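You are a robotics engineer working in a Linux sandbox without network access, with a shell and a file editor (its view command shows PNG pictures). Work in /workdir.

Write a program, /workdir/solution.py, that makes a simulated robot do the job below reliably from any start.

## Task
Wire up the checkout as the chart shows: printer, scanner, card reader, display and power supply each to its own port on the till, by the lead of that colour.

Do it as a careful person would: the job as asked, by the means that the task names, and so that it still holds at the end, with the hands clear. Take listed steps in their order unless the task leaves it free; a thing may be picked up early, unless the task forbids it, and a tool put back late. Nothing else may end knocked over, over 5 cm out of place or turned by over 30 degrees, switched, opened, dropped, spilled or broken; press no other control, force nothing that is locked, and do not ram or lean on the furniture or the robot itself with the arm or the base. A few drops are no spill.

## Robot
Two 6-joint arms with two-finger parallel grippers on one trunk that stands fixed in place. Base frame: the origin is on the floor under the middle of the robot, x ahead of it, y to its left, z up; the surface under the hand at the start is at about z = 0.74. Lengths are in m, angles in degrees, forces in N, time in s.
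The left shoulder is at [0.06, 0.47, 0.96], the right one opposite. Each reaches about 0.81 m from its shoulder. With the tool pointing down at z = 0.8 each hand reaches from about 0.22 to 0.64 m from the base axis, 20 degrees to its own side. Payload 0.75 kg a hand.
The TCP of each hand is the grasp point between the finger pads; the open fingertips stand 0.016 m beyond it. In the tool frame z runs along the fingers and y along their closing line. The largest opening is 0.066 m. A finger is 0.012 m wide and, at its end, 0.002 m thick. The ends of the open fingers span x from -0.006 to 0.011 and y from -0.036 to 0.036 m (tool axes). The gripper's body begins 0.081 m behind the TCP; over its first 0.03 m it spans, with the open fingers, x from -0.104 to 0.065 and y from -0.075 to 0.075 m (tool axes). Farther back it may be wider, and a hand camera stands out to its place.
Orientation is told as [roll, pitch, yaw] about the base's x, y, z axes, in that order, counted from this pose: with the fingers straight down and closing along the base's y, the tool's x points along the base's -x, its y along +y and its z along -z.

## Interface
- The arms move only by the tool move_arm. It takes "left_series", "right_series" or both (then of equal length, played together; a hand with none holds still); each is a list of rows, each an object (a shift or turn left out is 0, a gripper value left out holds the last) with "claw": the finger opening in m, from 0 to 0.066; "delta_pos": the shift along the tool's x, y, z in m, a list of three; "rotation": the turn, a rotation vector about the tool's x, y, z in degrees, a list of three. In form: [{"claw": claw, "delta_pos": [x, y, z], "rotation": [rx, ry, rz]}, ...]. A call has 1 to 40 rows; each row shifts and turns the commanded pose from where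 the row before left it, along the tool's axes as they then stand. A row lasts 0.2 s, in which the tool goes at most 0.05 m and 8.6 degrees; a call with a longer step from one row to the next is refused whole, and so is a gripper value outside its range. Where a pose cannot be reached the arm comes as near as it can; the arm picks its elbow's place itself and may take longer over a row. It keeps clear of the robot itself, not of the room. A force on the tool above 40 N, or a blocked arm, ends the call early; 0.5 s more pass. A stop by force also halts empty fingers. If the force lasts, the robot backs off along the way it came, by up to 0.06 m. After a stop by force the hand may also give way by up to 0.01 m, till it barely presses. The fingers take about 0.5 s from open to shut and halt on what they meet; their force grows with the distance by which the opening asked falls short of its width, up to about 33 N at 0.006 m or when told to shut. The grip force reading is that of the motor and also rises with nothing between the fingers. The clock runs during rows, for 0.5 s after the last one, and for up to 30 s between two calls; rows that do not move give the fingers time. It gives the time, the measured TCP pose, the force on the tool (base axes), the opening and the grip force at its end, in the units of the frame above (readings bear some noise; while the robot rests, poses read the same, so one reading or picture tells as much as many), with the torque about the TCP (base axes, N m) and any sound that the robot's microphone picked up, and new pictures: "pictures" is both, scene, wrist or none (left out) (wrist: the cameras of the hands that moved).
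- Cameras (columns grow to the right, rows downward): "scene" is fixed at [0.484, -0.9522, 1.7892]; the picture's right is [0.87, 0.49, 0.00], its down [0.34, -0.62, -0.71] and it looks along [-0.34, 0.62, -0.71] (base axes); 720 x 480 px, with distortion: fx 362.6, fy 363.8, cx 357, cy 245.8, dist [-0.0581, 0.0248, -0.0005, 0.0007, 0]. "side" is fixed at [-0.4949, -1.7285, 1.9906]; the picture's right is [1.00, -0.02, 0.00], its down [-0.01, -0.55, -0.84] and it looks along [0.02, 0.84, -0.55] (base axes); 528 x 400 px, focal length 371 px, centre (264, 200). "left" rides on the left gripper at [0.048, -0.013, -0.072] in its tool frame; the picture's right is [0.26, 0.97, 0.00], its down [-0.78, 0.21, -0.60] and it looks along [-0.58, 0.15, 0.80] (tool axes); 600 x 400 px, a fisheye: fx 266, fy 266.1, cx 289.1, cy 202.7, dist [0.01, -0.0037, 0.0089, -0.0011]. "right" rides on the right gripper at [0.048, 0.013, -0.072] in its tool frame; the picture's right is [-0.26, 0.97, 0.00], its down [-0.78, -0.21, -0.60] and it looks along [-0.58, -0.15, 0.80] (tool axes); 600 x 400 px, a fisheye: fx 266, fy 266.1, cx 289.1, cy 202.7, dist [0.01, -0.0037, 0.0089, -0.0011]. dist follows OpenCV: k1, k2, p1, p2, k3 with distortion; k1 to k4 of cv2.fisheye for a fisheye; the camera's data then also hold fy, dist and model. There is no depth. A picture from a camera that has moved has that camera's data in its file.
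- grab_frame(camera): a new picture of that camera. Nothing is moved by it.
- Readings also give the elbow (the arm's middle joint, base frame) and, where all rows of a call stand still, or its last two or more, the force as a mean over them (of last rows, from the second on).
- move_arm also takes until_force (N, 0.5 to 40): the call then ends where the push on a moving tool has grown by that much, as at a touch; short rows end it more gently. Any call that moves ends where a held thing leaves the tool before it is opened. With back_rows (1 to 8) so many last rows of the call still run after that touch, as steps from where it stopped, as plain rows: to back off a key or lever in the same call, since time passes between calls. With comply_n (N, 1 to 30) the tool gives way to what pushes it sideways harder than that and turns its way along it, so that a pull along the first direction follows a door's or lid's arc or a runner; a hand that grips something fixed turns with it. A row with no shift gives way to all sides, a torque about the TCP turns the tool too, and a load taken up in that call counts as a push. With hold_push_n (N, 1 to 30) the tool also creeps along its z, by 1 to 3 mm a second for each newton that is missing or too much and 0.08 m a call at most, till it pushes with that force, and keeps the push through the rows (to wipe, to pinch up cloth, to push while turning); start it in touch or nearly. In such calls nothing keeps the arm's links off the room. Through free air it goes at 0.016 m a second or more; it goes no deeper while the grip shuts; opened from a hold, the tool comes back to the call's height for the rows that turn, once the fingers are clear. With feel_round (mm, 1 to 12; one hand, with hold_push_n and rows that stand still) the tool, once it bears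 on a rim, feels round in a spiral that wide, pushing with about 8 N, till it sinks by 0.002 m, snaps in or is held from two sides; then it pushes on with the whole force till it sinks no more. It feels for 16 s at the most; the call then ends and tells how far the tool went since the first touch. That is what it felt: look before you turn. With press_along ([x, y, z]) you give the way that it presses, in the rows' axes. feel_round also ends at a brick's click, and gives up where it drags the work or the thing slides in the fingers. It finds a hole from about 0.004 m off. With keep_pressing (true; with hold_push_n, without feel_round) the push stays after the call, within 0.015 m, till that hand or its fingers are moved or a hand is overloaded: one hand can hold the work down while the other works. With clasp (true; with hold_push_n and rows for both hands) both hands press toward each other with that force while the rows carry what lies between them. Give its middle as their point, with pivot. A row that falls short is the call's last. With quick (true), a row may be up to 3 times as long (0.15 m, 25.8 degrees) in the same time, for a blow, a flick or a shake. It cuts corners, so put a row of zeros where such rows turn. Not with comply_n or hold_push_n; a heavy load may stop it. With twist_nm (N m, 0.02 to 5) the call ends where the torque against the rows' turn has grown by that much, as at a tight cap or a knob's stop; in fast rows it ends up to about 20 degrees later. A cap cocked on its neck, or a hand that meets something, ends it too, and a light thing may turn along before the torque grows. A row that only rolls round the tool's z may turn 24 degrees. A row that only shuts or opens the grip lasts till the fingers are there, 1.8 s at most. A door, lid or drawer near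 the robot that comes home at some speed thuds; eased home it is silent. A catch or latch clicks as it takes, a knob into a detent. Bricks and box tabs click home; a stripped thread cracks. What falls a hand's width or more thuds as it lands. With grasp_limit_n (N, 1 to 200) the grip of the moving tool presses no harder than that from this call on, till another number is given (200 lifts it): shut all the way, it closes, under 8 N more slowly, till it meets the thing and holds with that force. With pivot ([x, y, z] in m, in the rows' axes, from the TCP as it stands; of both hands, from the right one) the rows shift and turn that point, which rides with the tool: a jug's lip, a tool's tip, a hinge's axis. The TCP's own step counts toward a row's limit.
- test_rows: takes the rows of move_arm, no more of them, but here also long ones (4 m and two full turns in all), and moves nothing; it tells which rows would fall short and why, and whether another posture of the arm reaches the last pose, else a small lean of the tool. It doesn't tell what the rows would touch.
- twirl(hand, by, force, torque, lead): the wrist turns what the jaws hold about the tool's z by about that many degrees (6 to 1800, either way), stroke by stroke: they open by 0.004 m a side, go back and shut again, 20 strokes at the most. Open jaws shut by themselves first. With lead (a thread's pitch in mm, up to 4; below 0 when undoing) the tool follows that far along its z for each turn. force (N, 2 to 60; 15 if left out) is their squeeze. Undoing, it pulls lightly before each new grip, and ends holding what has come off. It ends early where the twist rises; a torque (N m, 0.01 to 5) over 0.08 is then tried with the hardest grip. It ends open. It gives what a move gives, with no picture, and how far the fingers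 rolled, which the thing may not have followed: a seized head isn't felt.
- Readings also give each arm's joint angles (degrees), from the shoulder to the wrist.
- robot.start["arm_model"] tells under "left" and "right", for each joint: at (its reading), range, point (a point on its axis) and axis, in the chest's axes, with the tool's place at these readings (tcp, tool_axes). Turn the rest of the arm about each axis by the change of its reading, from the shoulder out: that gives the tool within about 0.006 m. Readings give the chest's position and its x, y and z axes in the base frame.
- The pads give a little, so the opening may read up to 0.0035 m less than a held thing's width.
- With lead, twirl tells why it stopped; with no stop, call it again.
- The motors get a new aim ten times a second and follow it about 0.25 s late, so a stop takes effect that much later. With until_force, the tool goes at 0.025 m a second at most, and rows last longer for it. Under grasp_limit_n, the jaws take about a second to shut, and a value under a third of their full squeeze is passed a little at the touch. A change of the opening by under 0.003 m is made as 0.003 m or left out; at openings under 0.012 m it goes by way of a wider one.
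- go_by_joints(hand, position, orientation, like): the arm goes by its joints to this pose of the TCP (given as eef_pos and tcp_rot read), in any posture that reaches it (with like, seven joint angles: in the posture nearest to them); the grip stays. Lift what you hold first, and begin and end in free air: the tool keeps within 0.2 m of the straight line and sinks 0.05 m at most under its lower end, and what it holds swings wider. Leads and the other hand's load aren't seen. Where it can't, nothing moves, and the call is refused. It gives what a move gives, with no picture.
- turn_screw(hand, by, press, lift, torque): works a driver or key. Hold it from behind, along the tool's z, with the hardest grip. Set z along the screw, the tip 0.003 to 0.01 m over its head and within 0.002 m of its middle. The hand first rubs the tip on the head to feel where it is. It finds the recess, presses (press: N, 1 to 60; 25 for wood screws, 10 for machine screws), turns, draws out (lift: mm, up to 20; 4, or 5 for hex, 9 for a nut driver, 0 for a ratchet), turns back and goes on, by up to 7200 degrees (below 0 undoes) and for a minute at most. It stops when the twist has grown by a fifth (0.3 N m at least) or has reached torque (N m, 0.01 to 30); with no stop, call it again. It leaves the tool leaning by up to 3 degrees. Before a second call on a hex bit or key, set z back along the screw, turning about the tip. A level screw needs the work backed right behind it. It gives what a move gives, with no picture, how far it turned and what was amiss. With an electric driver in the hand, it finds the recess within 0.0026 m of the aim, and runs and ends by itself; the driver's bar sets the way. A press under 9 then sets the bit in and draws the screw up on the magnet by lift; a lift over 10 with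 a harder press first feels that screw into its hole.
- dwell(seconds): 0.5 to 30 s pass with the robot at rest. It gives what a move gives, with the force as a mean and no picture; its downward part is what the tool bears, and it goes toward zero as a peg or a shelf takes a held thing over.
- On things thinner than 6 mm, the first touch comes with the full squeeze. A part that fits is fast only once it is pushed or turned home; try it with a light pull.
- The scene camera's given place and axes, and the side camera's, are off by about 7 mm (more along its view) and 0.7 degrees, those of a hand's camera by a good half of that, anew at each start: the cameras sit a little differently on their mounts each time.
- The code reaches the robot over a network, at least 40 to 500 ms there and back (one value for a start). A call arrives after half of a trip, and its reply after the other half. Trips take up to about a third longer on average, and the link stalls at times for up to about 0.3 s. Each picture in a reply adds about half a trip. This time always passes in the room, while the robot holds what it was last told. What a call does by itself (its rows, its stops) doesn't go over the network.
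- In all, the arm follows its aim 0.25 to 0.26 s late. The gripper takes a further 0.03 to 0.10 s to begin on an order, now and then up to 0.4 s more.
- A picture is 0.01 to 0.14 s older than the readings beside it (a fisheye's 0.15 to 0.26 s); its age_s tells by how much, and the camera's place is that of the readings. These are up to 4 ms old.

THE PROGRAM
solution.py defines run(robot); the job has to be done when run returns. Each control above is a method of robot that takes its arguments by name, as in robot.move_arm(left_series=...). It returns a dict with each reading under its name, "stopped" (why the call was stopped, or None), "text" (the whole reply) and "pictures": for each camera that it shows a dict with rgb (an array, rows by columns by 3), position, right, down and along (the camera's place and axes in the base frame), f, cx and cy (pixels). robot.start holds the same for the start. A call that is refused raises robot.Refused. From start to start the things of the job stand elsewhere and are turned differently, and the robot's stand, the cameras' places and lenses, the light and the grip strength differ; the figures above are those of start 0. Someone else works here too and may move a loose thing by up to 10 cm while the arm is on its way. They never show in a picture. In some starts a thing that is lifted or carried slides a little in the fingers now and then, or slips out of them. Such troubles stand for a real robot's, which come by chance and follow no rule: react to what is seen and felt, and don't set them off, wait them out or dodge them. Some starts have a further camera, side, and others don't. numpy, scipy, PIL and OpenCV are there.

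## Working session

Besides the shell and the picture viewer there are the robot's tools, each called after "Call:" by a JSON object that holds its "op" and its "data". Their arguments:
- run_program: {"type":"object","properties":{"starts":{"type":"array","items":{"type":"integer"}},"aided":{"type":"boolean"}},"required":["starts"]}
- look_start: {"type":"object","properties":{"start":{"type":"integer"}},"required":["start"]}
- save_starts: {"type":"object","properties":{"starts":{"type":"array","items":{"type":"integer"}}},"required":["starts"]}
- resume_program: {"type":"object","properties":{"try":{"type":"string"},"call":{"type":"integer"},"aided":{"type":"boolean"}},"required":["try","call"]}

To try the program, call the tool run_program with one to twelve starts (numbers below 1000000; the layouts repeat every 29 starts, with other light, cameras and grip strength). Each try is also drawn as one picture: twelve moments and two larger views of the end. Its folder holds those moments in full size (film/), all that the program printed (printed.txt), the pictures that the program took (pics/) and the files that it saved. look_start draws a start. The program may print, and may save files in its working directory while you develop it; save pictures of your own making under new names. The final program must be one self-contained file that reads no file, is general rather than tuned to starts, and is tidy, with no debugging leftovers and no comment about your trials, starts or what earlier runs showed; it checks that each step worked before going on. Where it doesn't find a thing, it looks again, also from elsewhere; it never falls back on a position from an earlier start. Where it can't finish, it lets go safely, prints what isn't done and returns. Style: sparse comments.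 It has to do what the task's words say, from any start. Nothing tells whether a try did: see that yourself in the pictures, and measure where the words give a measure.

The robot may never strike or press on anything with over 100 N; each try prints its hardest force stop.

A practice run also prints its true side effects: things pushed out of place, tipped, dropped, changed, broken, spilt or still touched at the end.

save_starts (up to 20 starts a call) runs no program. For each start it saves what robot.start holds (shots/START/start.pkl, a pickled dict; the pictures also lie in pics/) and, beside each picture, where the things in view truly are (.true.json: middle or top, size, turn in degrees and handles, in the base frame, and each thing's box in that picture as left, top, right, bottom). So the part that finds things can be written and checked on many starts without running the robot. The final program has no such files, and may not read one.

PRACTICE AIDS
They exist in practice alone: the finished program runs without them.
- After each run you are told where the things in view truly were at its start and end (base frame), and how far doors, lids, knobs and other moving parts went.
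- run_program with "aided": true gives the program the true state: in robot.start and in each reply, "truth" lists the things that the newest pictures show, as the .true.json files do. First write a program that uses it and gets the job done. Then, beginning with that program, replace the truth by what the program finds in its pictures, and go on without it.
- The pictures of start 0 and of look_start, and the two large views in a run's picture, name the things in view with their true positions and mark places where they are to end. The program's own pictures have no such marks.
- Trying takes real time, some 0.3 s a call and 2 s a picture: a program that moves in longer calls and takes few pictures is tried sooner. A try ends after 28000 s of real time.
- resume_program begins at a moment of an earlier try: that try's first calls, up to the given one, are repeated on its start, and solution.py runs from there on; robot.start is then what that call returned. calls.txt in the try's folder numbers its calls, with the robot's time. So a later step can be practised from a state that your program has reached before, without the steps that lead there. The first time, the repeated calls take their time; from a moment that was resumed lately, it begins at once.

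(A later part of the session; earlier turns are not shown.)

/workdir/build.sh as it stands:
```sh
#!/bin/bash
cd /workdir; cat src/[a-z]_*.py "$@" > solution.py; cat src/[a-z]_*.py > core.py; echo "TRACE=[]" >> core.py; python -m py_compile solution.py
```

```bash
cd /workdir && cat src/c_row.py src/c_zplug.py
```

```text
# ---- The row of devices ----

# The sockets from left to right (printer, scanner, the till's five, card reader, display, power supply),
# each with the lead that the chart gives it.
SOCKET_Y = np.array([345, 195, 90, 45, 0, -45, -90, -185, -290, -385]) * MM
SOCKET_LEAD = ['grey', 'red', 'grey', 'red', 'blue', 'yellow', 'black', 'blue', 'yellow', 'black']
SOCKET_Z = 40 * MM
PALE_DEVICES = (0, 8)
HOLE = {'grey': (6.72, 2.88), 'red': (6.72, 2.88), 'blue': (6.62, 4.53), 'yellow': (7.63, 2.88), 'black': (3.06, 3.06)}
DARK_FEET = ((195, 33), (0, 118), (-185, 35), (-385, 28))


def row_edges():
    rows = []
    for k, y in enumerate(SOCKET_Y / MM):
        plate, (a, b) = 1 if k in PALE_DEVICES else -1, HOLE[SOCKET_LEAD[k]]
        for s in (1, -1):
            rows += [((0, y + u, 40.1 + 9.65 * s), (0, 1, 0), (0, 0, s), plate) for u in np.linspace(-12, 12, 7)]
            rows += [((0, y + 15.1 * s, 40 + u), (0, 0, 1), (0, s, 0), plate) for u in (-6, -2, 2, 6)]
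            if a > b:
                rows += [((0, y + u * a, 40 + b * s), (0, 1, 0), (0, 0, s), 1) for u in (-0.45, 0, 0.45)]
                rows += [((0, y + a * s, 40), (0, 0, 1), (0, s, 0), 1)]
            else:
                rows += [((0, y + a * s * c, 40 + a * s * n), (0, -n, c), (0, s * c, s * n), 1)
                         for c, n in ((1, 0), (0.707, 0.707), (0, 1), (-0.707, 0.707))]
    for y, half in DARK_FEET:
        rows += [((1.6, y + u, 1), (0, 1, 0), (0, 0, -1), 1) for u in np.linspace(6 - half, half - 6, half // 5)]
    return Edges([(np.array(at) * MM, *rest) for at, *rest in rows])


ROW = row_edges()


def track_row(view, camera, spread, reaches, hidden=None):
    """Refines the camera's pose on the row's edges. Gives it, its information, and the edges met and looked for."""
    x = np.zeros(6)
    for reach in reaches:
        to_camera = inv(camera @ twist(x * UNIT))
        uv, normal, strength, scale = view.find_edges(ROW, to_camera, reach)
        visible = view.sees(apply(to_camera, ROW.at)) & (scale > 0.55)
        if hidden:
            visible &= ~hidden(apply(to_camera, ROW.at))
        use = visible & (strength > 3)
        if use.sum() < 12:
            return camera, np.zeros((6, 6)), 0, max(visible.sum(), 1)
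        x, r, information = robust_fit(
            lambda x: view.misfit(apply(inv(camera @ twist(x * UNIT)), ROW.at[use]), uv[use], normal[use]),
            x, spread, max(reach / 8, 0.25))
    return camera @ twist(x * UNIT), information, np.sum(np.abs(r) < 0.6), visible.sum()


def search_row(view, camera, span):
    """The shift of the camera, within span (mm), at which the row's edges show best."""
    use = view.sees(apply(inv(camera), ROW.at))
    if use.sum() < 12:
        return camera
    axes = [np.arange(-s, s + 0.1, step) * MM for s, step in zip(span, (3, 1.5, 1.5))]
    shifts = np.stack(np.meshgrid(*axes), -1).reshape(-1, 1, 3)
    a, b = (sample(view.grey, view.pixels(apply(inv(camera), ROW.at[use] + s * ROW.out[use] - shifts)))
            for s in (1.3 * MM, -1.3 * MM))
    score = np.tanh((a - b) * ROW.sign[use] / (0.15 * (a + b) + 2)).sum(1)
    return shift(*shifts[score.argmax(), 0]) @ camera


def plate_peaks(view):
    """Likely socket plates: their (y, z) on the assumed front of the row, their pixels and their scores."""
    y, z = np.meshgrid(view.camera[1, 3] + 0.3 - np.arange(600) * MM, 0.12 - np.arange(170) * MM)
    points = apply(inv(view.camera), np.stack([0 * y, y, z], -1))
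    uv = view.pixels(points)
    image = np.log(sample(view.grey, uv) + 8)
    best = np.full(image.shape, -1, np.float32)
    for size in (0.68, 0.76, 0.85, 0.95, 1.07, 1.2, 1.35, 1.5):
        a, b = int(21 * size), int(15 * size)
        u, v = np.abs(np.meshgrid(np.arange(-a, a + 1) / size, np.arange(-b, b + 1) / size))
        plate = cv2.GaussianBlur(((u < 15) & (v < 10)) - 0.7 * ((u < 5.5) & (v < 2.8)), (0, 0), 1)
        padded = cv2.copyMakeBorder(image, b, b, a, a, cv2.BORDER_REPLICATE)
        best = np.maximum(best, cv2.matchTemplate(padded, plate.astype(np.float32), cv2.TM_CCOEFF_NORMED))
    window = np.ones((15, 25))
    best[cv2.erode(view.sees(points).astype(np.uint8), window) == 0] = -1
    i, j = np.nonzero((best == cv2.dilate(best, window)) & (best > 0.5))
    top = np.argsort(-best[i, j])[:14]
    i, j = i[top], j[top]
    return np.c_[y[i, j], z[i, j]], uv[i, j], best[i, j]


def lock_row(view):
    """The camera's pose from the plates in a picture of the till, when the row's place is only roughly known."""
    places, uv, scores = plate_peaks(view)
    places = places - [view.camera[1, 3], 0]
    matches = {}
    for three in combinations(np.argsort(-places[:, 0]), 3):
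        y, z = places[list(three)].T
        gaps = -np.diff(y)
        if gaps.min() < 0.025 or gaps.max() > 0.075 or abs(z[1] - np.interp(-y[1], -y[::2], z[::2])) > 0.003:
            continue
        for first in (2, 3, 4):
            pairs = dict(zip(range(first, first + 3), three))
            for grown in (0.06, 0.11, 0.16):
                known, (y, z) = SOCKET_Y[list(pairs)], places[list(pairs.values())].T
                terms = np.vstack([np.c_[known, np.ones(len(y)), -known * y], [0, 0, 0.0015]])
                h = np.linalg.lstsq(terms, np.r_[y, 0], rcond=None)[0]
                want_y = (h[0] * SOCKET_Y + h[1]) / (1 + h[2] * SOCKET_Y)
                want_z = np.c_[want_y, np.ones(10)] @ np.linalg.lstsq(np.c_[y, np.ones(len(y))], z, rcond=None)[0]
                for k in set(range(10)) - set(pairs) - set(PALE_DEVICES):
                    gap = np.abs(known - SOCKET_Y[k]).min()
                    off = np.hypot(places[:, 0] - want_y[k], 1.5 * (places[:, 1] - want_z[k]))
                    if gap < grown and off.min() < 0.003 + 0.1 * gap:
                        pairs[k] = off.argmin()
            matches[tuple(sorted(pairs.items()))] = scores[list(pairs.values())].sum()
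    best = None, 0
    for pairs in sorted(matches, key=matches.get)[-3:]:
        sockets, peaks = np.array(pairs).T
        points = np.c_[0 * sockets, SOCKET_Y[sockets], SOCKET_Z + 0 * sockets]
        start = view.camera[:3, 3] * [1, 0, 1] + [0, np.mean(SOCKET_Y[sockets] - places[peaks, 0]), 0]

        def camera(x):
            return frame((twist(x) @ view.camera)[:3, :3], start + x[:3])

        fit = least_squares(lambda x: np.r_[(view.pixels(apply(inv(camera(x)), points)) - uv[peaks]).ravel(),
                                            x / [0.05, 0.1, 0.008, 0.07, 0.06, 0.08]], np.zeros(6))
        pose, _, met, sought = track_row(view, camera(fit.x), np.array([15.0] * 3 + [4] * 3), (4, 3, 2))
        if met > max(best[1], 0.75 * sought, 110):
            best = pose, met
    return best[0]


# ---- Plugs ----

# In mm: the body's length, half width, half height and corner radius; the nose's length, half width and
# half height; the strain relief's length and end radii. A plug's frame sits at the foot of its nose, x forward.
SHAPES = {'grey': (29.8, 8.4, 5, 2, 9, 6.05, 2, 10, 4.2, 2.75),
          'red': (29.8, 8.4, 5, 2, 9, 6.05, 2, 10, 4.2, 2.75),
          'blue': (29.8, 7.45, 6.5, 2.1, 13, 5.95, 3.6, 10, 4.2, 2.75),
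          'yellow': (29.8, 10.4, 5.5, 2.1, 9, 7, 1.8, 10, 4.2, 2.75),
          'black': (29.8, 5.9, 6, 2.1, 10, 2.7, 2.7, 10, 4.2, 2.75)}


def box_planes(centre, half):
    return np.c_[np.vstack([np.eye(3), -np.eye(3)]), np.r_[-np.add(centre, half), np.subtract(centre, half)]]


def box_outline(centre, half, radius, eye, counts):
    """Rows of (point, direction, normal) on the outline of a rounded box as seen from eye."""
    inner, rows = np.subtract(half, radius), []
    for axis, along in enumerate(np.eye(3)):
        others = [k for k in range(3) if k != axis]
        for signs in ((1, 1), (1, -1), (-1, 1), (-1, -1)):
            middle = np.array(centre, float)
            middle[others] += inner[others] * signs
            out = unit(np.cross(along, middle - eye))
            out *= np.sign(out[others] @ signs)
            if (out[others] * signs >= 0).all():
                rows += [(middle + radius * out + along * inner[axis] * ((2 * k + 1) / counts[axis] - 1) * 0.95, along, out)
                         for k in range(counts[axis])]
    return rows


class Shape:
    def __init__(self, colour, sizes):
        self.colour = colour
        self.length, self.half_width, self.half_height, self.radius, self.nose, *rest = np.array(sizes) * MM
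        self.nose_half, self.relief, self.relief_radii = rest[:2], rest[2], rest[3:]
        self.centre, self.half = (-self.length / 2, 0, 0), np.array([self.length / 2, self.half_width, self.half_height])
        self.body = box_planes(self.centre, self.half)
        self.whole = box_planes((-0.018, 0, 0), self.half + [0.014, 0.002, 0.002])

    def outline(self, eye):
        """The plug's outline as seen from eye; the sign is -1 on the plastic and 0 on the metal."""
        body = box_outline(self.centre, self.half, self.radius, eye, (12, 8, 3))
        round_nose = self.nose_half[0] == self.nose_half[1]
        nose = box_outline((self.nose / 2, 0, 0), (self.nose / 2, *self.nose_half), 0.999 * self.nose_half[0] * round_nose,
                           eye, (3, 1, 0) if round_nose else (4, 6, 1))
        relief = []
        for u in np.linspace(0.15, 0.85, 5):
            middle = np.array([-self.length - u * self.relief, 0, 0])
            out = unit(np.cross([1, 0, 0], middle - eye))
            relief += [(middle + s * out * np.interp(u, (0, 1), self.relief_radii), (1, 0, 0), s * out) for s in (1, -1)]
        edges = Edges([(*row, -1) for row in body + relief] + [(*row, 0) for row in nose])
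        part = np.repeat([0, 1, 2], [len(body), len(relief), len(nose)])
        rays = edges.at - eye
        cone = box_planes((-self.length - self.relief, 0, 0), (self.relief, 3.6 * MM, 3 * MM))
        edges.clear = ~np.choose(part, [blocked(cone, eye, 2 * rays), blocked(self.body, eye, 2 * rays, 0.3 * MM),
                                        blocked(self.body, eye, 2 * rays, 0.1 * MM)])
        return edges


PLUGS = {colour: Shape(colour, sizes) for colour, sizes in SHAPES.items()}
TABLE = np.stack(np.meshgrid(np.arange(-0.25, -0.02, 0.01), np.arange(-0.5, 0.5, 0.01), 0), -1).reshape(-1, 3)


def likeness(view, colour):
    """How much each pixel looks like a lead of this colour: about 0 for the bare table, 1 for the lead."""
    points = apply(inv(view.camera), TABLE)
    points = points[view.sees(points)]
    points = points[np.argsort(np.linalg.norm(points, axis=1))[:500]]
    white = np.median(sample(view.rgb, view.pixels(points))[:], 0) if len(points) else np.full(3, view.grey.mean())
    red, green, blue = np.moveaxis(view.rgb / white.astype(np.float32), -1, 0)
    value = np.maximum(np.maximum(red, green), blue) + 0.03
    if colour == 'grey':
        tint = cv2.GaussianBlur((blue - (red + green) / 2) / value / 0.055, (0, 0), 0.7)
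        plain = np.clip((value - 0.22) / 0.12, 0, 1) * np.clip(3 - np.abs(red - green) / value / 0.03, 0, 1)
        return np.clip(np.minimum(tint, 4.5 - tint), -0.3, 1.2) * plain
    if colour == 'black':
        return np.clip((0.7 - value) / 0.35, 0, 1) * np.clip(2 - np.ptp([red, green, blue], axis=0) / 0.08, 0, 1)
    lead = {'red': red - 1.6 * green, 'yellow': np.minimum(0.8 * red, green) - blue, 'blue': blue - green}[colour]
    return np.clip(lead / value / 0.3, 0, 1)


def plug_edges(view, like, edges, pose, reach, faint):
    """Like View.find_edges, for colour edges at which the likeness falls off outward."""
    uv, normal, grid, steps, _ = view.across(edges, pose, reach + 2)
    colours, alike = sample(view.rgb, grid).mean(2), sample(like, grid).mean(2)
    rise = np.linalg.norm(colours[:, 2:] - colours[:, :-2], axis=-1)
    plastic = edges.sign[:, None] < 0
    if faint:
        rise = np.where(plastic, 0.4 * rise + 60 * (alike[:, :-2] - alike[:, 2:]), rise)
    fall = np.where(plastic, np.clip(2 * (alike[:, :-8] - alike[:, 8:]), 0, 1), 1)
    offset, strength = best_peak(rise[:, 2:-2], steps[4:-4], reach, fall)
    return uv + offset[:, None] * normal, normal, strength


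def track_plug(view, like, shape, pose, spread, reaches=(5, 3, 2)):
    """Refines a plug's pose (camera frame) on its outline. Gives it, and the edges met and looked for."""
    x, middle = np.zeros(6), shift(-shape.length / 2)
    before, after = pose @ middle, inv(middle)
    for reach in reaches:
        pose = before @ twist(x * UNIT) @ after
        edges = shape.outline(inv(pose)[:3, 3])
        uv, normal, strength = plug_edges(view, like, edges, pose, reach, shape.colour == 'grey')
        visible = edges.clear & view.sees(apply(pose, edges.at), 0.2 * MM)
        use = visible & (strength > 4)
        if use.sum() < 12:
            return pose, 0, max(visible.sum(), 1)
        x, r, information = robust_fit(lambda x: view.misfit(apply(before @ twist(x * UNIT) @ after, edges.at[use]),
                                                   uv[use], normal[use]), x, spread, max(reach / 6, 0.4))
    view.info = information + np.diag(spread ** -2.0)
    return before @ twist(x * UNIT) @ after, np.sum(np.abs(r) < 0.9), visible.sum()


def search_plug(view, like, shape, pose, shifts, turns):
    """Among turns (twists about its middle) and shifts of a pose (camera frame), where a plug shows best."""
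    middle, best = shift(-shape.length / 2), (-np.inf, pose)
    gap = 2 * np.linalg.norm(pose[:3, 3]) / view.focal[0]
    for turn in turns:
        turned = pose @ middle @ twist(turn) @ inv(middle)
        edges = shape.outline(inv(turned)[:3, 3])
        use = edges.clear & (edges.sign < 0)
        inner, outer = (sample(like, view.pixels(apply(turned, edges.at[use] + s * edges.out[use] + shifts[:, None])))
                        for s in (-gap, gap))
        score = (inner - outer).mean(1)
        if score.max() > best[0]:
            best = score.max(), turned @ shift(*shifts[score.argmax()])
    return best


def lattice(*axes):
    return np.stack(np.meshgrid(*axes), -1).reshape(-1, len(axes))
```

```bash
cd /workdir && cat src/d_arm.py src/e_job.py x1.py rec.py
```

```text
# ---- The arms ----

class Trouble(Exception):
    """A step did not work."""


class Arm:
    """One arm. The motors' readings are corrected by what its camera has measured."""

    def __init__(self, robot, name, side):
        self.robot, self.name, self.side = robot, name, side
        self.mount = frame(orthonormal([[0.2567 * side, 0.9665, 0], [-0.776, 0.2062 * side, -0.596],
                                        [-0.5761, 0.1529 * side, 0.803]]), [0.0482, -0.0129 * side, -0.0728])
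        self.row = shift(0.495, 0.035, 0.74)
        self.zeros, self.flange, self.trim = np.zeros(6), np.eye(4), np.eye(4)
        self.take(robot.start)
        self.command, self.lead = self.reading, np.zeros(6)

    def take(self, reply):
        self.reply = reply
        turn = Rotation.from_euler('xyz', reply[self.name + '_tcp_rot'], degrees=True).as_matrix()
        self.reading = frame(turn @ DOWN, reply[self.name + '_eef_pos'])
        self.q = np.delete(reply[self.name + '_joint angles'], 2) * DEG
        self.opening = reply[self.name + '_opening']
        self.force = np.array(reply[self.name + '_wrist_force'])

    def corrected(self, q, reading, zeros):
        return forward(self.side, q + zeros) @ inv(forward(self.side, q)) @ reading

    def pose(self):
        return inv(self.row) @ self.corrected(self.q, self.reading, self.zeros) @ self.flange @ self.trim

    def joints_for(self, pose):
        return inverse(self.side, self.row @ pose @ inv(self.flange @ self.trim)) - self.zeros

    def reaches(self, pose, margin=0):
        q = self.joints_for(pose)
        inside = (q > LIMITS[0] + 4 * DEG).all() and (q < LIMITS[1] - 4 * DEG).all()
        return inside and q[2] > (30 + margin) * DEG and q[4] > 12 * DEG

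    def sag(self, q):
        """How far each joint hangs off its aim, and the half width of its friction's dead band."""
        load = weight_torques(self.side, q)
        hang = load * [0, 0.165, 0.12, 0.6, 0.6, 0]
        band = np.abs(load) * [0, 0.135, 0.17, 0, 0, 0] + [0.12, 0, 0, 0.2, 0.2, 0.1]
        return hang * DEG, band * DEG

    def send(self, aims, claw=None, **options):
        """Plays joint aims as rows; long steps are split."""
        rows = []
        for q in aims:
            target = forward(self.side, q)
            step = untwist(inv(self.command) @ target)
            parts = int(max(np.linalg.norm(step[:3]) / 0.048, np.linalg.norm(step[3:]) / (8.3 * DEG))) + 1
            for pose in [between(self.command, target, (i + 1) / parts) for i in range(parts)]:
                step, self.command = untwist(inv(self.command) @ pose), pose
                rows.append({'delta_pos': step[:3].tolist(), 'rotation': (step[3:] / DEG).tolist()})
        if claw is not None:
            rows[0]['claw'] = float(claw)
        for first in range(0, len(rows), 40):
            extra = options if first + 40 >= len(rows) else {}
            self.take(self.robot.move_arm(**{self.name + '_series': rows[first:first + 40]}, **extra))
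            if self.reply['stopped']:
                self.command = forward(self.side, self.q - self.sag(self.q)[0])
                raise Trouble(self.reply['stopped'])

    def jump(self, pose):
        """Goes by the joints, through free air; this also fixes the commanded pose."""
        q = self.joints_for(pose)
        target = forward(self.side, q - self.sag(q)[0])
        angles = Rotation.from_matrix(target[:3, :3] @ DOWN).as_euler('xyz', degrees=True)
        self.take(self.robot.go_by_joints(hand=self.name, position=target[:3, 3].tolist(), orientation=angles.tolist(),
                                          like=np.insert(q / DEG, 2, 0).tolist()))
        self.command = target

    def aims_along(self, path):
        """Aims that lead each joint along the path by its friction, and then let it rest."""
        aims, way, before = [], np.zeros(6), self.q
        for q in path:
            hang, band = self.sag(q)
            way = np.clip(way + (q - before) / (0.15 * DEG), -1, 1)
            aims.append(q - hang + way * band)
            before = q
        return aims + [aims[-1], q - hang]

    def move(self, *poses, step=0.04, turn=7.5, claw=None, **options):
        path, here = [], self.pose()
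        for pose in poses:
            gap = untwist(inv(here) @ pose)
            count = int(max(np.linalg.norm(gap[:3]) / step, np.linalg.norm(gap[3:]) / (turn * DEG))) + 1
            path += [self.joints_for(between(here, pose, (i + 1) / count)) for i in range(count)]
            here = pose
        self.send(self.aims_along(path), claw, **options)

    def grip(self, claw, **options):
        self.take(self.robot.move_arm(**{self.name + '_series': [{'claw': float(claw)}]}, **options))

    def look(self):
        reply = self.robot.move_arm(**{self.name + '_series': [{}]}, pictures='wrist')
        self.take(reply)
        return View(reply['pictures'][self.name], self)


def calibrate(arms, sightings):
    """Fits the row's place and each arm's true joint zeros to the camera poses that the row has shown."""
    spread = np.r_[50, 100, 2, 3, np.tile([1.2, 0.5, 0.5, 3, 2, 2.5, 0.7, 0.7, 0.8, 0.2, 0.2, 0.1], len(arms))]

    def unpack(x):
        row = frame(rot_z(x[3] * DEG), x[:3] * MM + [0.495, 0.035, 0.74])
        return row, {arm: (part[:6] * DEG, twist(part[6:] * UNIT)) for arm, part in zip(arms, x[4:].reshape(-1, 12))}

    def residuals(x):
        row, parts = unpack(x)
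        out = [x / spread]
        for view, weight in sightings:
            zeros, flange = parts[view.arm]
            camera = view.arm.corrected(view.q, view.reading, zeros) @ flange @ view.arm.mount
            out.append(weight @ (untwist(inv(row @ view.camera) @ camera) / UNIT))
        return np.concatenate(out)

    x = np.zeros(len(spread))
    for step in range(5):
        r, jac = linearise(lambda d: residuals(x + d), len(x))
        misfit = np.sum(r[len(x):].reshape(-1, 6) ** 2, 1)
        weight = np.r_[np.ones(len(x)), np.repeat(1 / (1 + misfit / 20 * (step > 1)), 6)]
        x -= np.linalg.solve(jac.T * weight @ jac, jac.T * weight @ r)
    row, parts = unpack(x)
    for arm in arms:
        arm.row, (arm.zeros, arm.flange), arm.trim = row, parts[arm], np.eye(4)
    return misfit


# ---- The job ----

class Job:
    def __init__(self, robot):
        self.arms = [Arm(robot, 'left', 1), Arm(robot, 'right', -1)]
        self.sightings = []

    def in_base(self, arm, x, y, z, pitch=0, yaw=0):
        """A pose given in the base frame, with y and yaw toward the arm's own side."""
        return inv(arm.row) @ hand_pose((x, y * arm.side, z), pitch, yaw * arm.side)

    def park(self, arm):
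        arm.move(self.in_base(arm, 0.3, 0.4, 0.98))

    def measure_mount(self, arm):
        for y in (0.3, 0.2, 0.4):
            arm.move(self.in_base(arm, 0.33, y, 0.96, 10), claw=0.066)
            wide = arm.look()
            arm.grip(0.02)
            mount, quality = fit_mount([wide, arm.look()], arm.mount)
            TRACE.append(('mount', arm.name, quality))
            if quality > 0.4:
                arm.mount = mount
                return arm.grip(0.066)
        raise Trouble(f'the {arm.name} camera does not show the fingers clearly')

    def sight(self, view, camera):
        """Adds a picture of the row to the calibration."""
        camera, information, met, sought = track_row(view, camera, np.array([10.0] * 3 + [2] * 3), (5, 3, 3, 2))
        TRACE.append(('sight', view.arm.name, met, sought))
        if met < max(0.75 * sought, 30):
            return False
        view.camera = camera
        doubt = np.linalg.inv(information + 1e-3 * np.eye(6)) + np.diag([0.3] * 3 + [0.06] * 3) ** 2
        self.sightings.append((view, np.linalg.cholesky(np.linalg.inv(doubt)).T))
        TRACE.append(('misfit', calibrate(self.arms, self.sightings)))
        return True

    def survey(self, arm):
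        for x, y in ((0.37, 0.06), (0.33, 0.0), (0.33, 0.14), (0.3, 0.07)):
            arm.move(self.in_base(arm, x, y, 0.92, -45))
            view = arm.look()
            camera = lock_row(view)
            if camera is not None and self.sight(view, camera):
                break
        else:
            raise Trouble('the till is not in sight')
        middle = 0.07 * arm.side
        for y, z, pitch, yaw in ((0.15, 0.18, -45, 0), (0.27, 0.18, -45, 0), (0.2, 0.19, 0, 0), (0.15, 0.16, -25, -60),
                                 (0.03, 0.16, -25, 45)):
            pose = hand_pose((-0.14, y * arm.side, z), pitch, yaw * arm.side)
            if arm.reaches(pose):
                arm.move(pose)
                view = arm.look()
                self.sight(view, search_row(view, view.camera, (9, 12, 9)))
        self.park(arm)

    def prepare(self):
        for arm in self.arms:
            arm.jump(self.in_base(arm, 0.33, 0.3, 0.98))
        for arm in self.arms:
            self.measure_mount(arm)
        for arm in self.arms:
            self.survey(arm)


TRACE = []
def truth_plugs(reply, row, colour):
    out = []
    for t in reply.get('truth', []):
        if t['name'] == colour + ' plug':
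            out.append(inv(row) @ frame(rot_z((t['yaw'] + 90) * DEG), t['centre']))
    return out
def run(robot):
    job = Job(robot); job.prepare()
    L, R = job.arms
    TRACE.append(('cal', L.row, [(a.zeros, a.flange, a.mount) for a in job.arms]))
    TILT = frame(rot_y(-25 * DEG) @ DOWN)
    for colour, arm, k in (('red', L, 1), ('yellow', L, 3), ('black', L, 2), ('blue', R, 7), ('grey', R, 7)):
        for plug in truth_plugs(robot.start, arm.row, colour):
            half = plug[2, 3]
            G = plug @ shift(0.002, 0, 0) @ TILT @ shift(-0.004, 0, -0.011)
            G[2, 3] += 0.0175 - (G[2, 3] - 0.0) - 0.0175 + 0.0195
            if not arm.reaches(G): continue
            def shot(tag):
                v = arm.look(); TRACE.append(('shot', colour, tag, arm.name, len(robot.log) - 1, v.camera, plug, arm.pose(), arm.opening))
            arm.move(shift(z=0.16) @ G, claw=0.066); shot('high')
            arm.move(shift(z=0.06) @ G); shot('hover')
            arm.move(shift(z=0.03) @ G, claw=0.04); shot('low')
            arm.move(G, step=0.008); shot('down')
            TRACE.append(('err', untwist(inv(G) @ arm.pose()) / UNIT))
            arm.grip(0); shot('shut')
            arm.move(shift(z=0.04) @ G, step=0.02); shot('lift')
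            S = shift(-0.0245 - 0.012, SOCKET_Y[k], SOCKET_Z) @ inv(plug) @ G
            arm.move(shift(z=0.08) @ G, shift(-0.04, 0, 0.05) @ S, shift(-0.02) @ S); shot('near')
            arm.move(S, step=0.006); shot('stand')
            TRACE.append(('err', untwist(inv(S) @ arm.pose()) / UNIT))
            arm.move(shift(-0.04, 0, 0.05) @ S, shift(z=0.08) @ G, shift(z=0.002) @ G)
            arm.grip(0.04)
            arm.move(shift(z=0.06) @ G); shot('after')
            arm.move(shift(z=0.16) @ G)
            job.park(arm)
            break


import pickle as _pk
class Rec:
    def __init__(s,r): s.r=r; s.start=r.start; s.Refused=r.Refused; s.log=[('start',{},r.start)]
    def __getattr__(s,n):
        def f(**k):
            o=getattr(s.r,n)(**k); s.log.append((n,k,o)); return o
        return f
_run=run
def run(robot):
    r=Rec(robot)
    try: _run(r)
    finally:
        _pk.dump(r.log,open('log.pkl','wb')); _pk.dump(globals().get('TRACE'),open('trace.pkl','wb'))
```

View /workdir/start0/pics/000_scene.png

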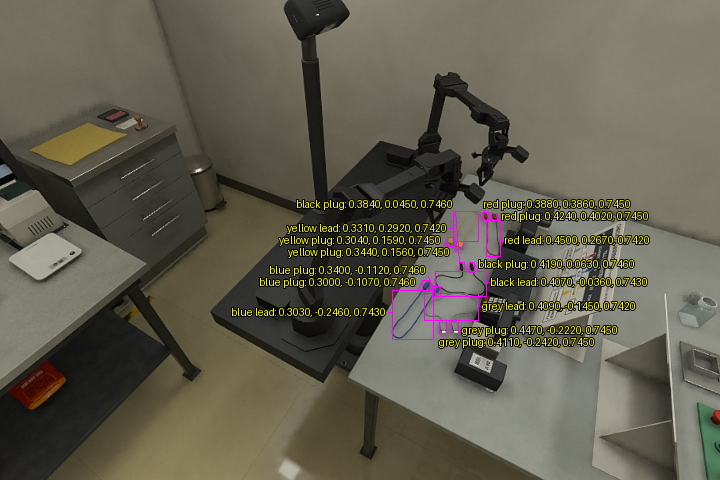

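```bash
cd /workdir; cat pl1.py | head -60; cat pl3.py; cat mont.py plot.py
```

```text
from core import *
import pickle,sys
from mont import mont
np.set_printoptions(precision=2,suppress=True,linewidth=200)
class FA: pass
def likeness(rgb,colour,white):
    c=rgb/white; r,g,b=c[...,0],c[...,1],c[...,2]; v=c.max(-1)+0.03
    x={'red':(r-np.maximum(g,b))/v/0.6,'yellow':(np.minimum(r,g)-b)/v/0.6,'blue':(b-r)/v/0.6,'black':(0.7-v)/0.4,'grey':(b-(g*.7+r*.3))/v/0.1}[colour]
    return np.clip(x,0,1).astype(np.float32)
def white_of(v):
    p=v.rgb[::4,::4].reshape(-1,3); m=p.mean(1); p=p[(m>60)&(np.ptp(p,axis=1)<0.3*m)]
    return np.median(p,0)
def find(v,like,E,pose,reach,w):
    uv=v.pixels(apply(pose,E.at)); along=unit(v.pixels(apply(pose,E.at+1e-4*E.along))-uv); n=along[:,::-1]*[1,-1]
    sc=np.sum(n*(v.pixels(apply(pose,E.at+MM*E.out))-uv),1); n*=np.sign(sc)[:,None]
    st=np.arange(-reach-2,reach+2.01,.5); grid=uv[:,None,None]+st[:,None,None]*n[:,None,None]+[[-1],[0],[1]]*along[:,None,None]
    pr=sample(v.rgb,grid).mean(2); lk=sample(like,grid).mean(2)
    rise=np.linalg.norm(pr[:,2:]-pr[:,:-2],axis=-1)[:,2:-2]; drop=lk[:,:-8]-lk[:,8:]
    a,b,c=rise[:,:-2],rise[:,1:-1],rise[:,2:]; st=st[4:-4]
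    s=((b>=a)&(b>=c))*b*np.where(E.sign[:,None]<0,np.clip(1-w+w*2*drop,0,1),1)
    k=np.argmax(s*np.exp(-.5*(st/reach)**2),1); i=np.arange(len(uv)); a,b,c=a[i,k],b[i,k],c[i,k]
    off=st[k]+.5*np.clip(.5*(a-c)/np.minimum(a-2*b+c,-1e-6),-1,1)
    return uv+off[:,None]*n,n,s[i,k]
W={'grey':0.3,'black':.7,'red':1,'blue':1,'yellow':1}
def track(v,like,sh,P,spread,reaches):
    x=np.zeros(6); C=inv(v.camera)
    for reach in reaches:
        T=C@P@twist(x*UNIT); E=sh.outline(inv(T)[:3,3]); uv,n,g=find(v,like,E,T,reach,W[sh.colour])
        vis=E.clear&v.sees(apply(T,E.at),0.3*MM); use=vis&(g>4)
        if use.sum()<10: return None
        x,r,H=robust_fit(lambda x:v.misfit(apply(C@P@twist(x*UNIT),E.at[use]),uv[use],n[use]),x,spread,max(reach/8,.3))
    return P@twist(x*UNIT),(np.abs(r)<.7).sum(),vis.sum(),(E,uv,n,use),x
def coarse(v,like,sh,P,span=10):
    C=inv(v.camera); E=sh.outline(inv(C@P)[:3,3]); use=E.clear&v.sees(apply(C@P,E.at))
    if use.sum()<10: return P
    best=(-1e9,P); g=np.stack(np.meshgrid(np.arange(-span,span+.1,.7),np.arange(-span,span+.1,.7),[0]),-1).reshape(-1,1,3)*MM; d=np.linalg.norm((C@P)[:3,3])/266*1.3
    for a in (-4,-2,0,2,4):
        Q=P@shift(-.014)@frame(rot_z(a*DEG))@shift(.014); ui,uo=[v.pixels(apply(C@Q,E.at[use]+s*d*E.out[use]+g)) for s in (-1,1)]
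        sc=(np.tanh(np.linalg.norm(sample(v.rgb,ui)-sample(v.rgb,uo),axis=-1)/30)+2*W[sh.colour]*(sample(like,ui)-sample(like,uo))*-E.sign[use]).sum(1)
        if sc.max()>best[0]: best=(sc.max(),Q@shift(*g[sc.argmax(),0]))
    return best[1]
def draw(v,sh,P,m=None,s=4,size=110):
    T=inv(v.camera)@P; E=sh.outline(inv(T)[:3,3]); c=v.pixels(apply(T,[-.016,0,0])); size=np.clip(14/np.linalg.norm(T[:3,3]),40,170); s=300/size
    A=np.array([[-s,0,150+s*c[0]],[0,-s,150+s*c[1]]]); im=cv2.warpAffine(v.rgb*1.3,A,(300,300),flags=cv2.INTER_CUBIC).clip(0,255).astype(np.uint8)[...,::-1].copy()
    for u in v.pixels(apply(T,E.at[E.clear])): cv2.circle(im,tuple((A@np.r_[u,1]).round().astype(int).tolist()),1,(0,255,0),-1)
    return im
def views8(st):
    L=pickle.load(open(f'runs/008_start{st}/log.pkl','rb')); T=pickle.load(open(f'runs/008_start{st}/trace.pkl','rb')); cal=[t for t in T if t[0]=='cal'][0]
    for t in T:
        if t[0]!='shot': continue
        o=L[t[4]][2]; a=FA(); a.mount=cal[2][t[3]=='right'][2]; a.q=a.reading=None; a.opening=t[8]; a.pose=lambda:t[7]
        v=View(o['pictures'][t[3]],a); v.arm=FA(); v.arm.mount=a.mount; v.tag=t[2]; v.colour=t[1]; v.st=st; v.tool=t[7]
        v.truth=[(p['name'].split()[0],inv(cal[1])@frame(rot_z((p['yaw']+90)*DEG),p['centre']),p) for p in o['truth'] if p['name'].endswith('plug')]
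        yield v
if __name__=='__main__':
  obs=[]
  for st in (29,30,41,42):
    for v in views8(st):
        if v.tag in ('shut','lift','high'): continue
        wh=white_of(v)
from core import *
from pl1 import views8,draw,mont
np.set_printoptions(precision=1,suppress=True,linewidth=200)
ims=[]
for st in (29,30,41,42):
    P=None
    for v in views8(st):
        c=v.colour; sh=PLUGS[c]
        if v.tag in ('high','after'): continue
        like=likeness(v,c); C=inv(v.camera)
        if v.tag=='hover':
            P=min([t for t in v.truth if t[0]==c],key=lambda t:np.linalg.norm(t[1][:2,3]-v.tool[:2,3])); P=P[1]@shift(P[2]['size'][2]/2-sh.nose); P[2,3]=sh.half_height
        if v.tag in ('hover','low','down'):
            sc,T=search_plug(v,like,sh,C@P,lattice(np.arange(-10,10.1),np.arange(-10,10.1),[0])*MM,lattice(0,0,0,0,0,np.arange(-9,10,3))*DEG) if 0 else search_plug(v,like,sh,C@P,lattice(np.arange(-10,10.1),np.arange(-10,10.1),[0])*MM,[[0,0,0,0,0,a*DEG] for a in range(-9,10,3)])
            T,m,n=track_plug(v,like,sh,T,np.array([3,3,1.,1,1,4])); P=v.camera@T; out=np.r_[P[:3,3]/MM,Rotation.from_matrix(P[:3,:3]).as_euler('xyz',degrees=True)]
        else:
            G=inv(frame(rot_y(-25*DEG)@DOWN)); 
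            if v.tag=='shut':
                H=frame(G[:3,:3],(inv(v.tool)@P)[:3,3]*[1,0,1])
            sc,T=search_plug(v,like,sh,inv(v.arm.mount)@H,lattice(np.arange(-3,3.1),[0],np.arange(-2,2.1))*MM,[[0,0,0,0,a*DEG,0] for a in range(-6,7,3)])
            T,m,n=track_plug(v,like,sh,T,np.array([3,.5,2.,1.5,4,1.5])); H1=inv(G)@v.arm.mount@T
            A=np.array([[0,0,1,0,-0.024*DEG/MM,0]]); sd=np.sqrt(A@np.linalg.inv(v.info)@A.T)[0,0]
            out=np.r_[apply(H1,[sh.nose,0,0])/MM,Rotation.from_matrix(H1[:3,:3]).as_euler('xyz',degrees=True),sd]
        if st in (29,42) or c in('grey','black'): print(st,c,v.tag,round(sc,2),m,n,out)
        if (c=='grey' or (c=='black' and st==42)): ims.append(draw(v,sh,v.camera@T))
mont(ims,'v/a.png',7,.85)
import sys, cv2, numpy as np
def mont(files, out, cols=2, scale=1.0, crop=None, label=True):
    ims=[]
    for f in files:
        im=cv2.imread(f) if isinstance(f,str) else f
        if crop: im=im[crop[1]:crop[3],crop[0]:crop[2]]
        im=cv2.resize(im,None,fx=scale,fy=scale,interpolation=cv2.INTER_CUBIC if scale>1 else cv2.INTER_AREA)
        if label and isinstance(f,str): cv2.putText(im,'/'.join(f.split('/')[-3:]),(3,12),0,0.4,(0,255,255),1)
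        ims.append(im)
    h=max(i.shape[0] for i in ims); w=max(i.shape[1] for i in ims)
    rows=(len(ims)+cols-1)//cols
    M=np.zeros((rows*h,cols*w,3),np.uint8)
    for k,i in enumerate(ims): M[k//cols*h:k//cols*h+i.shape[0],k%cols*w:k%cols*w+i.shape[1]]=i
    cv2.imwrite(out,M)
if __name__=='__main__':
    mont(sys.argv[4:],sys.argv[1],int(sys.argv[2]),float(sys.argv[3]))
import numpy as np, cv2
COL=[(200,0,0),(0,0,220),(0,150,0),(0,140,220),(160,0,160),(120,120,0),(60,60,60)]
def plot(series,title='',w=300,h=240,line=False,xr=None,yr=None):
    im=np.full((h,w,3),255,np.uint8); a=np.vstack([np.c_[x,y] for x,y in series])
    lo,hi=np.nanmin(a,0),np.nanmax(a,0)
    if xr: lo[0],hi[0]=xr
    if yr: lo[1],hi[1]=yr
    pad=(hi-lo)*.05+1e-9; lo=lo-pad; hi=hi+pad
    f=lambda x,y:(int((x-lo[0])/(hi[0]-lo[0])*(w-1)),int((hi[1]-y)/(hi[1]-lo[1])*(h-1)))
    for k in (0,1):
        s=10**np.floor(np.log10((hi[k]-lo[k])/4)); s*=[m for m in (1,2,5,10) if (hi[k]-lo[k])/(s*m)<9][0]
        for t in np.arange(np.ceil(lo[k]/s),hi[k]/s)*s:
            c=(150,)*3 if abs(t)<1e-12 else (225,)*3
            if k==0: cv2.line(im,f(t,lo[1]),f(t,hi[1]),c); cv2.putText(im,f'{t:.3g}',(f(t,0)[0]+2,h-4),0,.33,(0,0,0))
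            else: cv2.line(im,f(lo[0],t),f(hi[0],t),c); cv2.putText(im,f'{t:.3g}',(2,f(0,t)[1]-2),0,.33,(0,0,0))
    for (x,y),c in zip(series,COL*9):
        p=[f(u,v) for u,v in zip(x,y) if np.isfinite(u+v)]
        for q in p: cv2.circle(im,q,2,c,-1)
        if line and p: cv2.polylines(im,[np.array(p)],False,c)
    cv2.putText(im,title,(40,12),0,.45,(0,0,0)); cv2.rectangle(im,(0,0),(w-1,h-1),(0,0,0)); return im
```

```bash
cd /workdir && sed -i "s/sd=np.sqrt(A@np.linalg.inv(v.info)@A.T)\[0,0\]/sd=np.sqrt(A@np.linalg.inv(v.info)@A.T)[0,0] if hasattr(v,'info') else -1/" pl3.py && ./build.sh && time python pl3.py | grep -E "grey|black"
```

```text
29 grey hover 0.63 49 59 [ -74.6 -295.5    4.    -0.3    0.6  -61.3]
29 grey low 0.58 46 56 [ -74.3 -295.5    4.3   -1.     0.5  -61.8]
29 grey down 0.61 36 51 [ -73.9 -297.9    3.9   -0.8    0.5  -62.5]
29 grey shut 0.22 20 30 [ 28.6  -0.2 -15.8   1.   -0.2   1.    0.6]
29 grey lift 0.56 31 34 [ 26.4  -0.6 -14.5  -0.1   1.7  -0.9   0.2]
29 grey near 0.67 32 36 [ 26.   -0.8 -14.1  -0.4   2.5  -1.5   0.3]
29 grey stand 0.7 33 35 [ 26.2  -0.8 -14.3  -0.6   3.   -1.7   0.2]
30 grey hover 0.49 45 58 [-160.9 -366.5    4.4    0.4    0.5 -107. ]
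30 grey low 0.51 32 54 [-160.6 -367.4    5.4    0.2    0.5 -107.6]
30 grey down 0.46 34 44 [-159.6 -364.7    7.9    0.3    1.7 -106.4]
30 grey shut 0.01 0 26 [ 36.7   0.  -23.6   0.   -6.   -0.   -1. ]
30 grey lift 0.01 0 23 [ 32.6   0.  -24.3  -0.    3.    0.   -1. ]
30 grey near 0.0 0 24 [ 36.6   0.  -25.2   0.    0.    0.   -1. ]
30 grey stand 0.0 0 17 [ 38.6   0.  -26.   -0.    6.    0.   -1. ]
41 black hover 0.94 51 51 [-113.4   60.4    4.8    0.7    0.5   74.8]
41 black low 0.93 47 47 [-113.5   60.9    4.8    1.6    0.5   74.9]
41 black down 0.67 38 44 [-113.5   61.6    5.2    2.1    0.2   74.9]
41 black shut 0.38 27 32 [ 21.7   1.8 -17.8   1.6   0.5   2.6   0.3]
41 black lift 0.69 31 32 [ 20.6   0.2 -17.    0.    0.9   0.6   0.3]
41 black near 0.54 23 31 [ 20.2   0.8 -20.3  -0.4   6.4   1.6   0.3]
41 black stand 0.43 19 31 [ 20.7   0.3 -16.9  -0.2   0.8   0.8   0.3]
41 grey hover 0.61 40 59 [ -81.7 -437.6    4.6   -0.2    0.2 -101.1]
41 grey low 0.65 32 56 [ -81.3 -437.1    4.4   -0.1    0.8  -99.6]
41 grey down 0.66 35 52 [ -81.3 -437.1    4.4   -0.4    2.6  -99.4]
41 grey shut 0.54 24 33 [ 28.6  -1.  -15.1   0.    3.2  -2.1   0.6]
41 grey lift 0.61 26 34 [ 29.2  -1.3 -15.5  -0.3   3.5  -2.5   0.5]
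41 grey near 0.4 29 33 [ 28.7  -1.3 -15.1  -0.6   3.7  -2.6   0.4]
41 grey stand 0.5 29 33 [ 28.4  -1.  -14.7   0.2   2.8  -1.9   0.3]
42 black hover 0.85 47 47 [-80.6 122.4   4.6   1.7   0.4 113.7]
42 black low 0.84 35 45 [-81.3 123.4   4.3   2.4   0.6 113.6]
42 black down 0.58 27 43 [-80.5 122.6   5.7   1.    0.7 113.1]
42 black shut 0.3 15 24 [ 27.5  -0.4 -13.7   0.1   1.3  -1.4   0.7]
42 black lift 0.5 23 31 [ 26.9  -0.4 -13.2   0.7   0.4  -1.1   0.3]
42 black near 0.24 0 25 [ 27.1   0.8 -15.2   0.3   3.9   0.9  -1. ]
42 black stand 0.15 0 28 [ 25.3  -0.  -15.8   0.    3.   -0.   -1. ]
42 grey hover 0.57 39 60 [-104.7 -300.4    3.3   -1.1    0.  -121.9]
42 grey low 0.56 37 56 [-105.4 -300.9    1.3   -1.5    1.3 -121.9]
42 grey down 0.61 40 54 [-107.9 -303.6    0.7   -1.     2.3 -121.8]
42 grey shut 0.49 22 33 [ 28.7  -0.5 -17.3  -0.2   4.5   0.3   0.5]
42 grey lift 0.42 27 35 [ 28.3  -0.7 -17.1  -0.6   4.3   0.4   0.2]
42 grey near 0.31 33 38 [ 25.1  -0.3 -14.7  -0.4   2.2  -0.1   0.2]
42 grey stand 0.35 34 39 [ 24.6  -0.4 -14.6   0.    3.6  -0.8   0.3]
real	0m6.776s
user	0m6.664s
sys	0m0.176s
```

View /workdir/v/a.png

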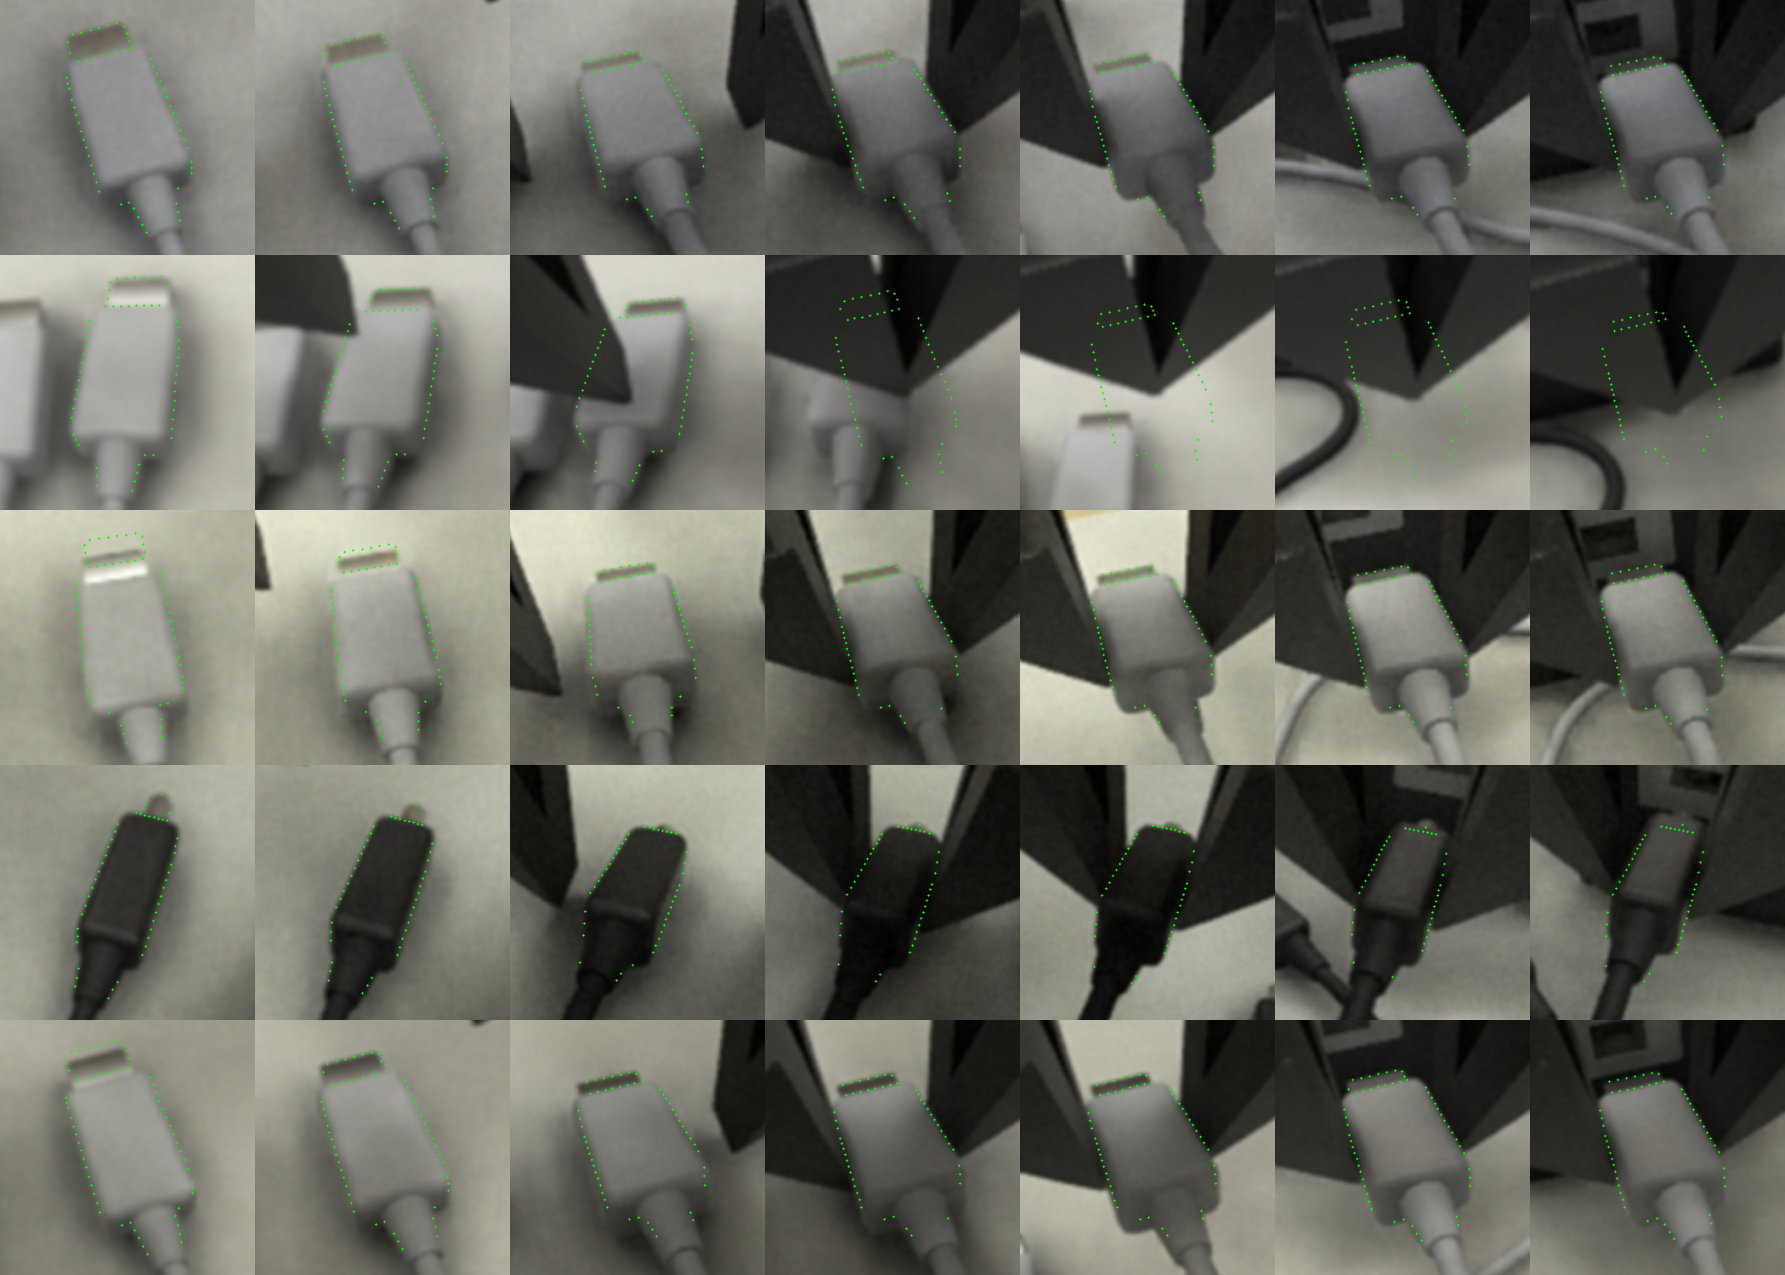

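```bash
cd /workdir && cat lag3.py | head -70; ls runs; cat s3.py | head -40
```

```text
from arm2 import *
from plot import plot; from mont import mont
import glob
ims=[]
for f in sorted(glob.glob('runs/007*/trace.pkl')):
  T=pickle.load(open(f,'rb'))
  for h in ('left','right'):
    a=np.degrees([t[2:4] for t in T if t[0]==h]); n=np.arange(len(a))
    ims+=[plot([(n,a[:,0,j]),(n,a[:,1,j])],f'{h} j{j+1}',line=True,w=600,h=200) for j in range(6)]
    p=np.array([t[4:6] for t in T if t[0]==h])*1000; p-=p[0,1]
    ims+=[plot([(n,p[:,1,j]),(n,p[:,0,j])],f'{h} {"xyz"[j]}',line=True,w=600,h=200) for j in range(3)]
mont(ims,'v/a.png',3)
003_start0
004_start0
005_start29
005_start30
005_start31
005_start32
005_start33
005_start34
005_start35
005_start36
005_start37
005_start38
005_start39
005_start40
006_start29
006_start30
006_start31
007_start29
008_start29
008_start30
008_start41
008_start42
from core import *
import pickle,sys
from mont import mont
ims=[]
for s in range(29):
    o=pickle.load(open(f'shots/{s}/start.pkl','rb')); ims.append(o['pictures']['right']['rgb'][::-1,::-1,::-1])
mont(ims,'v/a.png',6,0.5)
```

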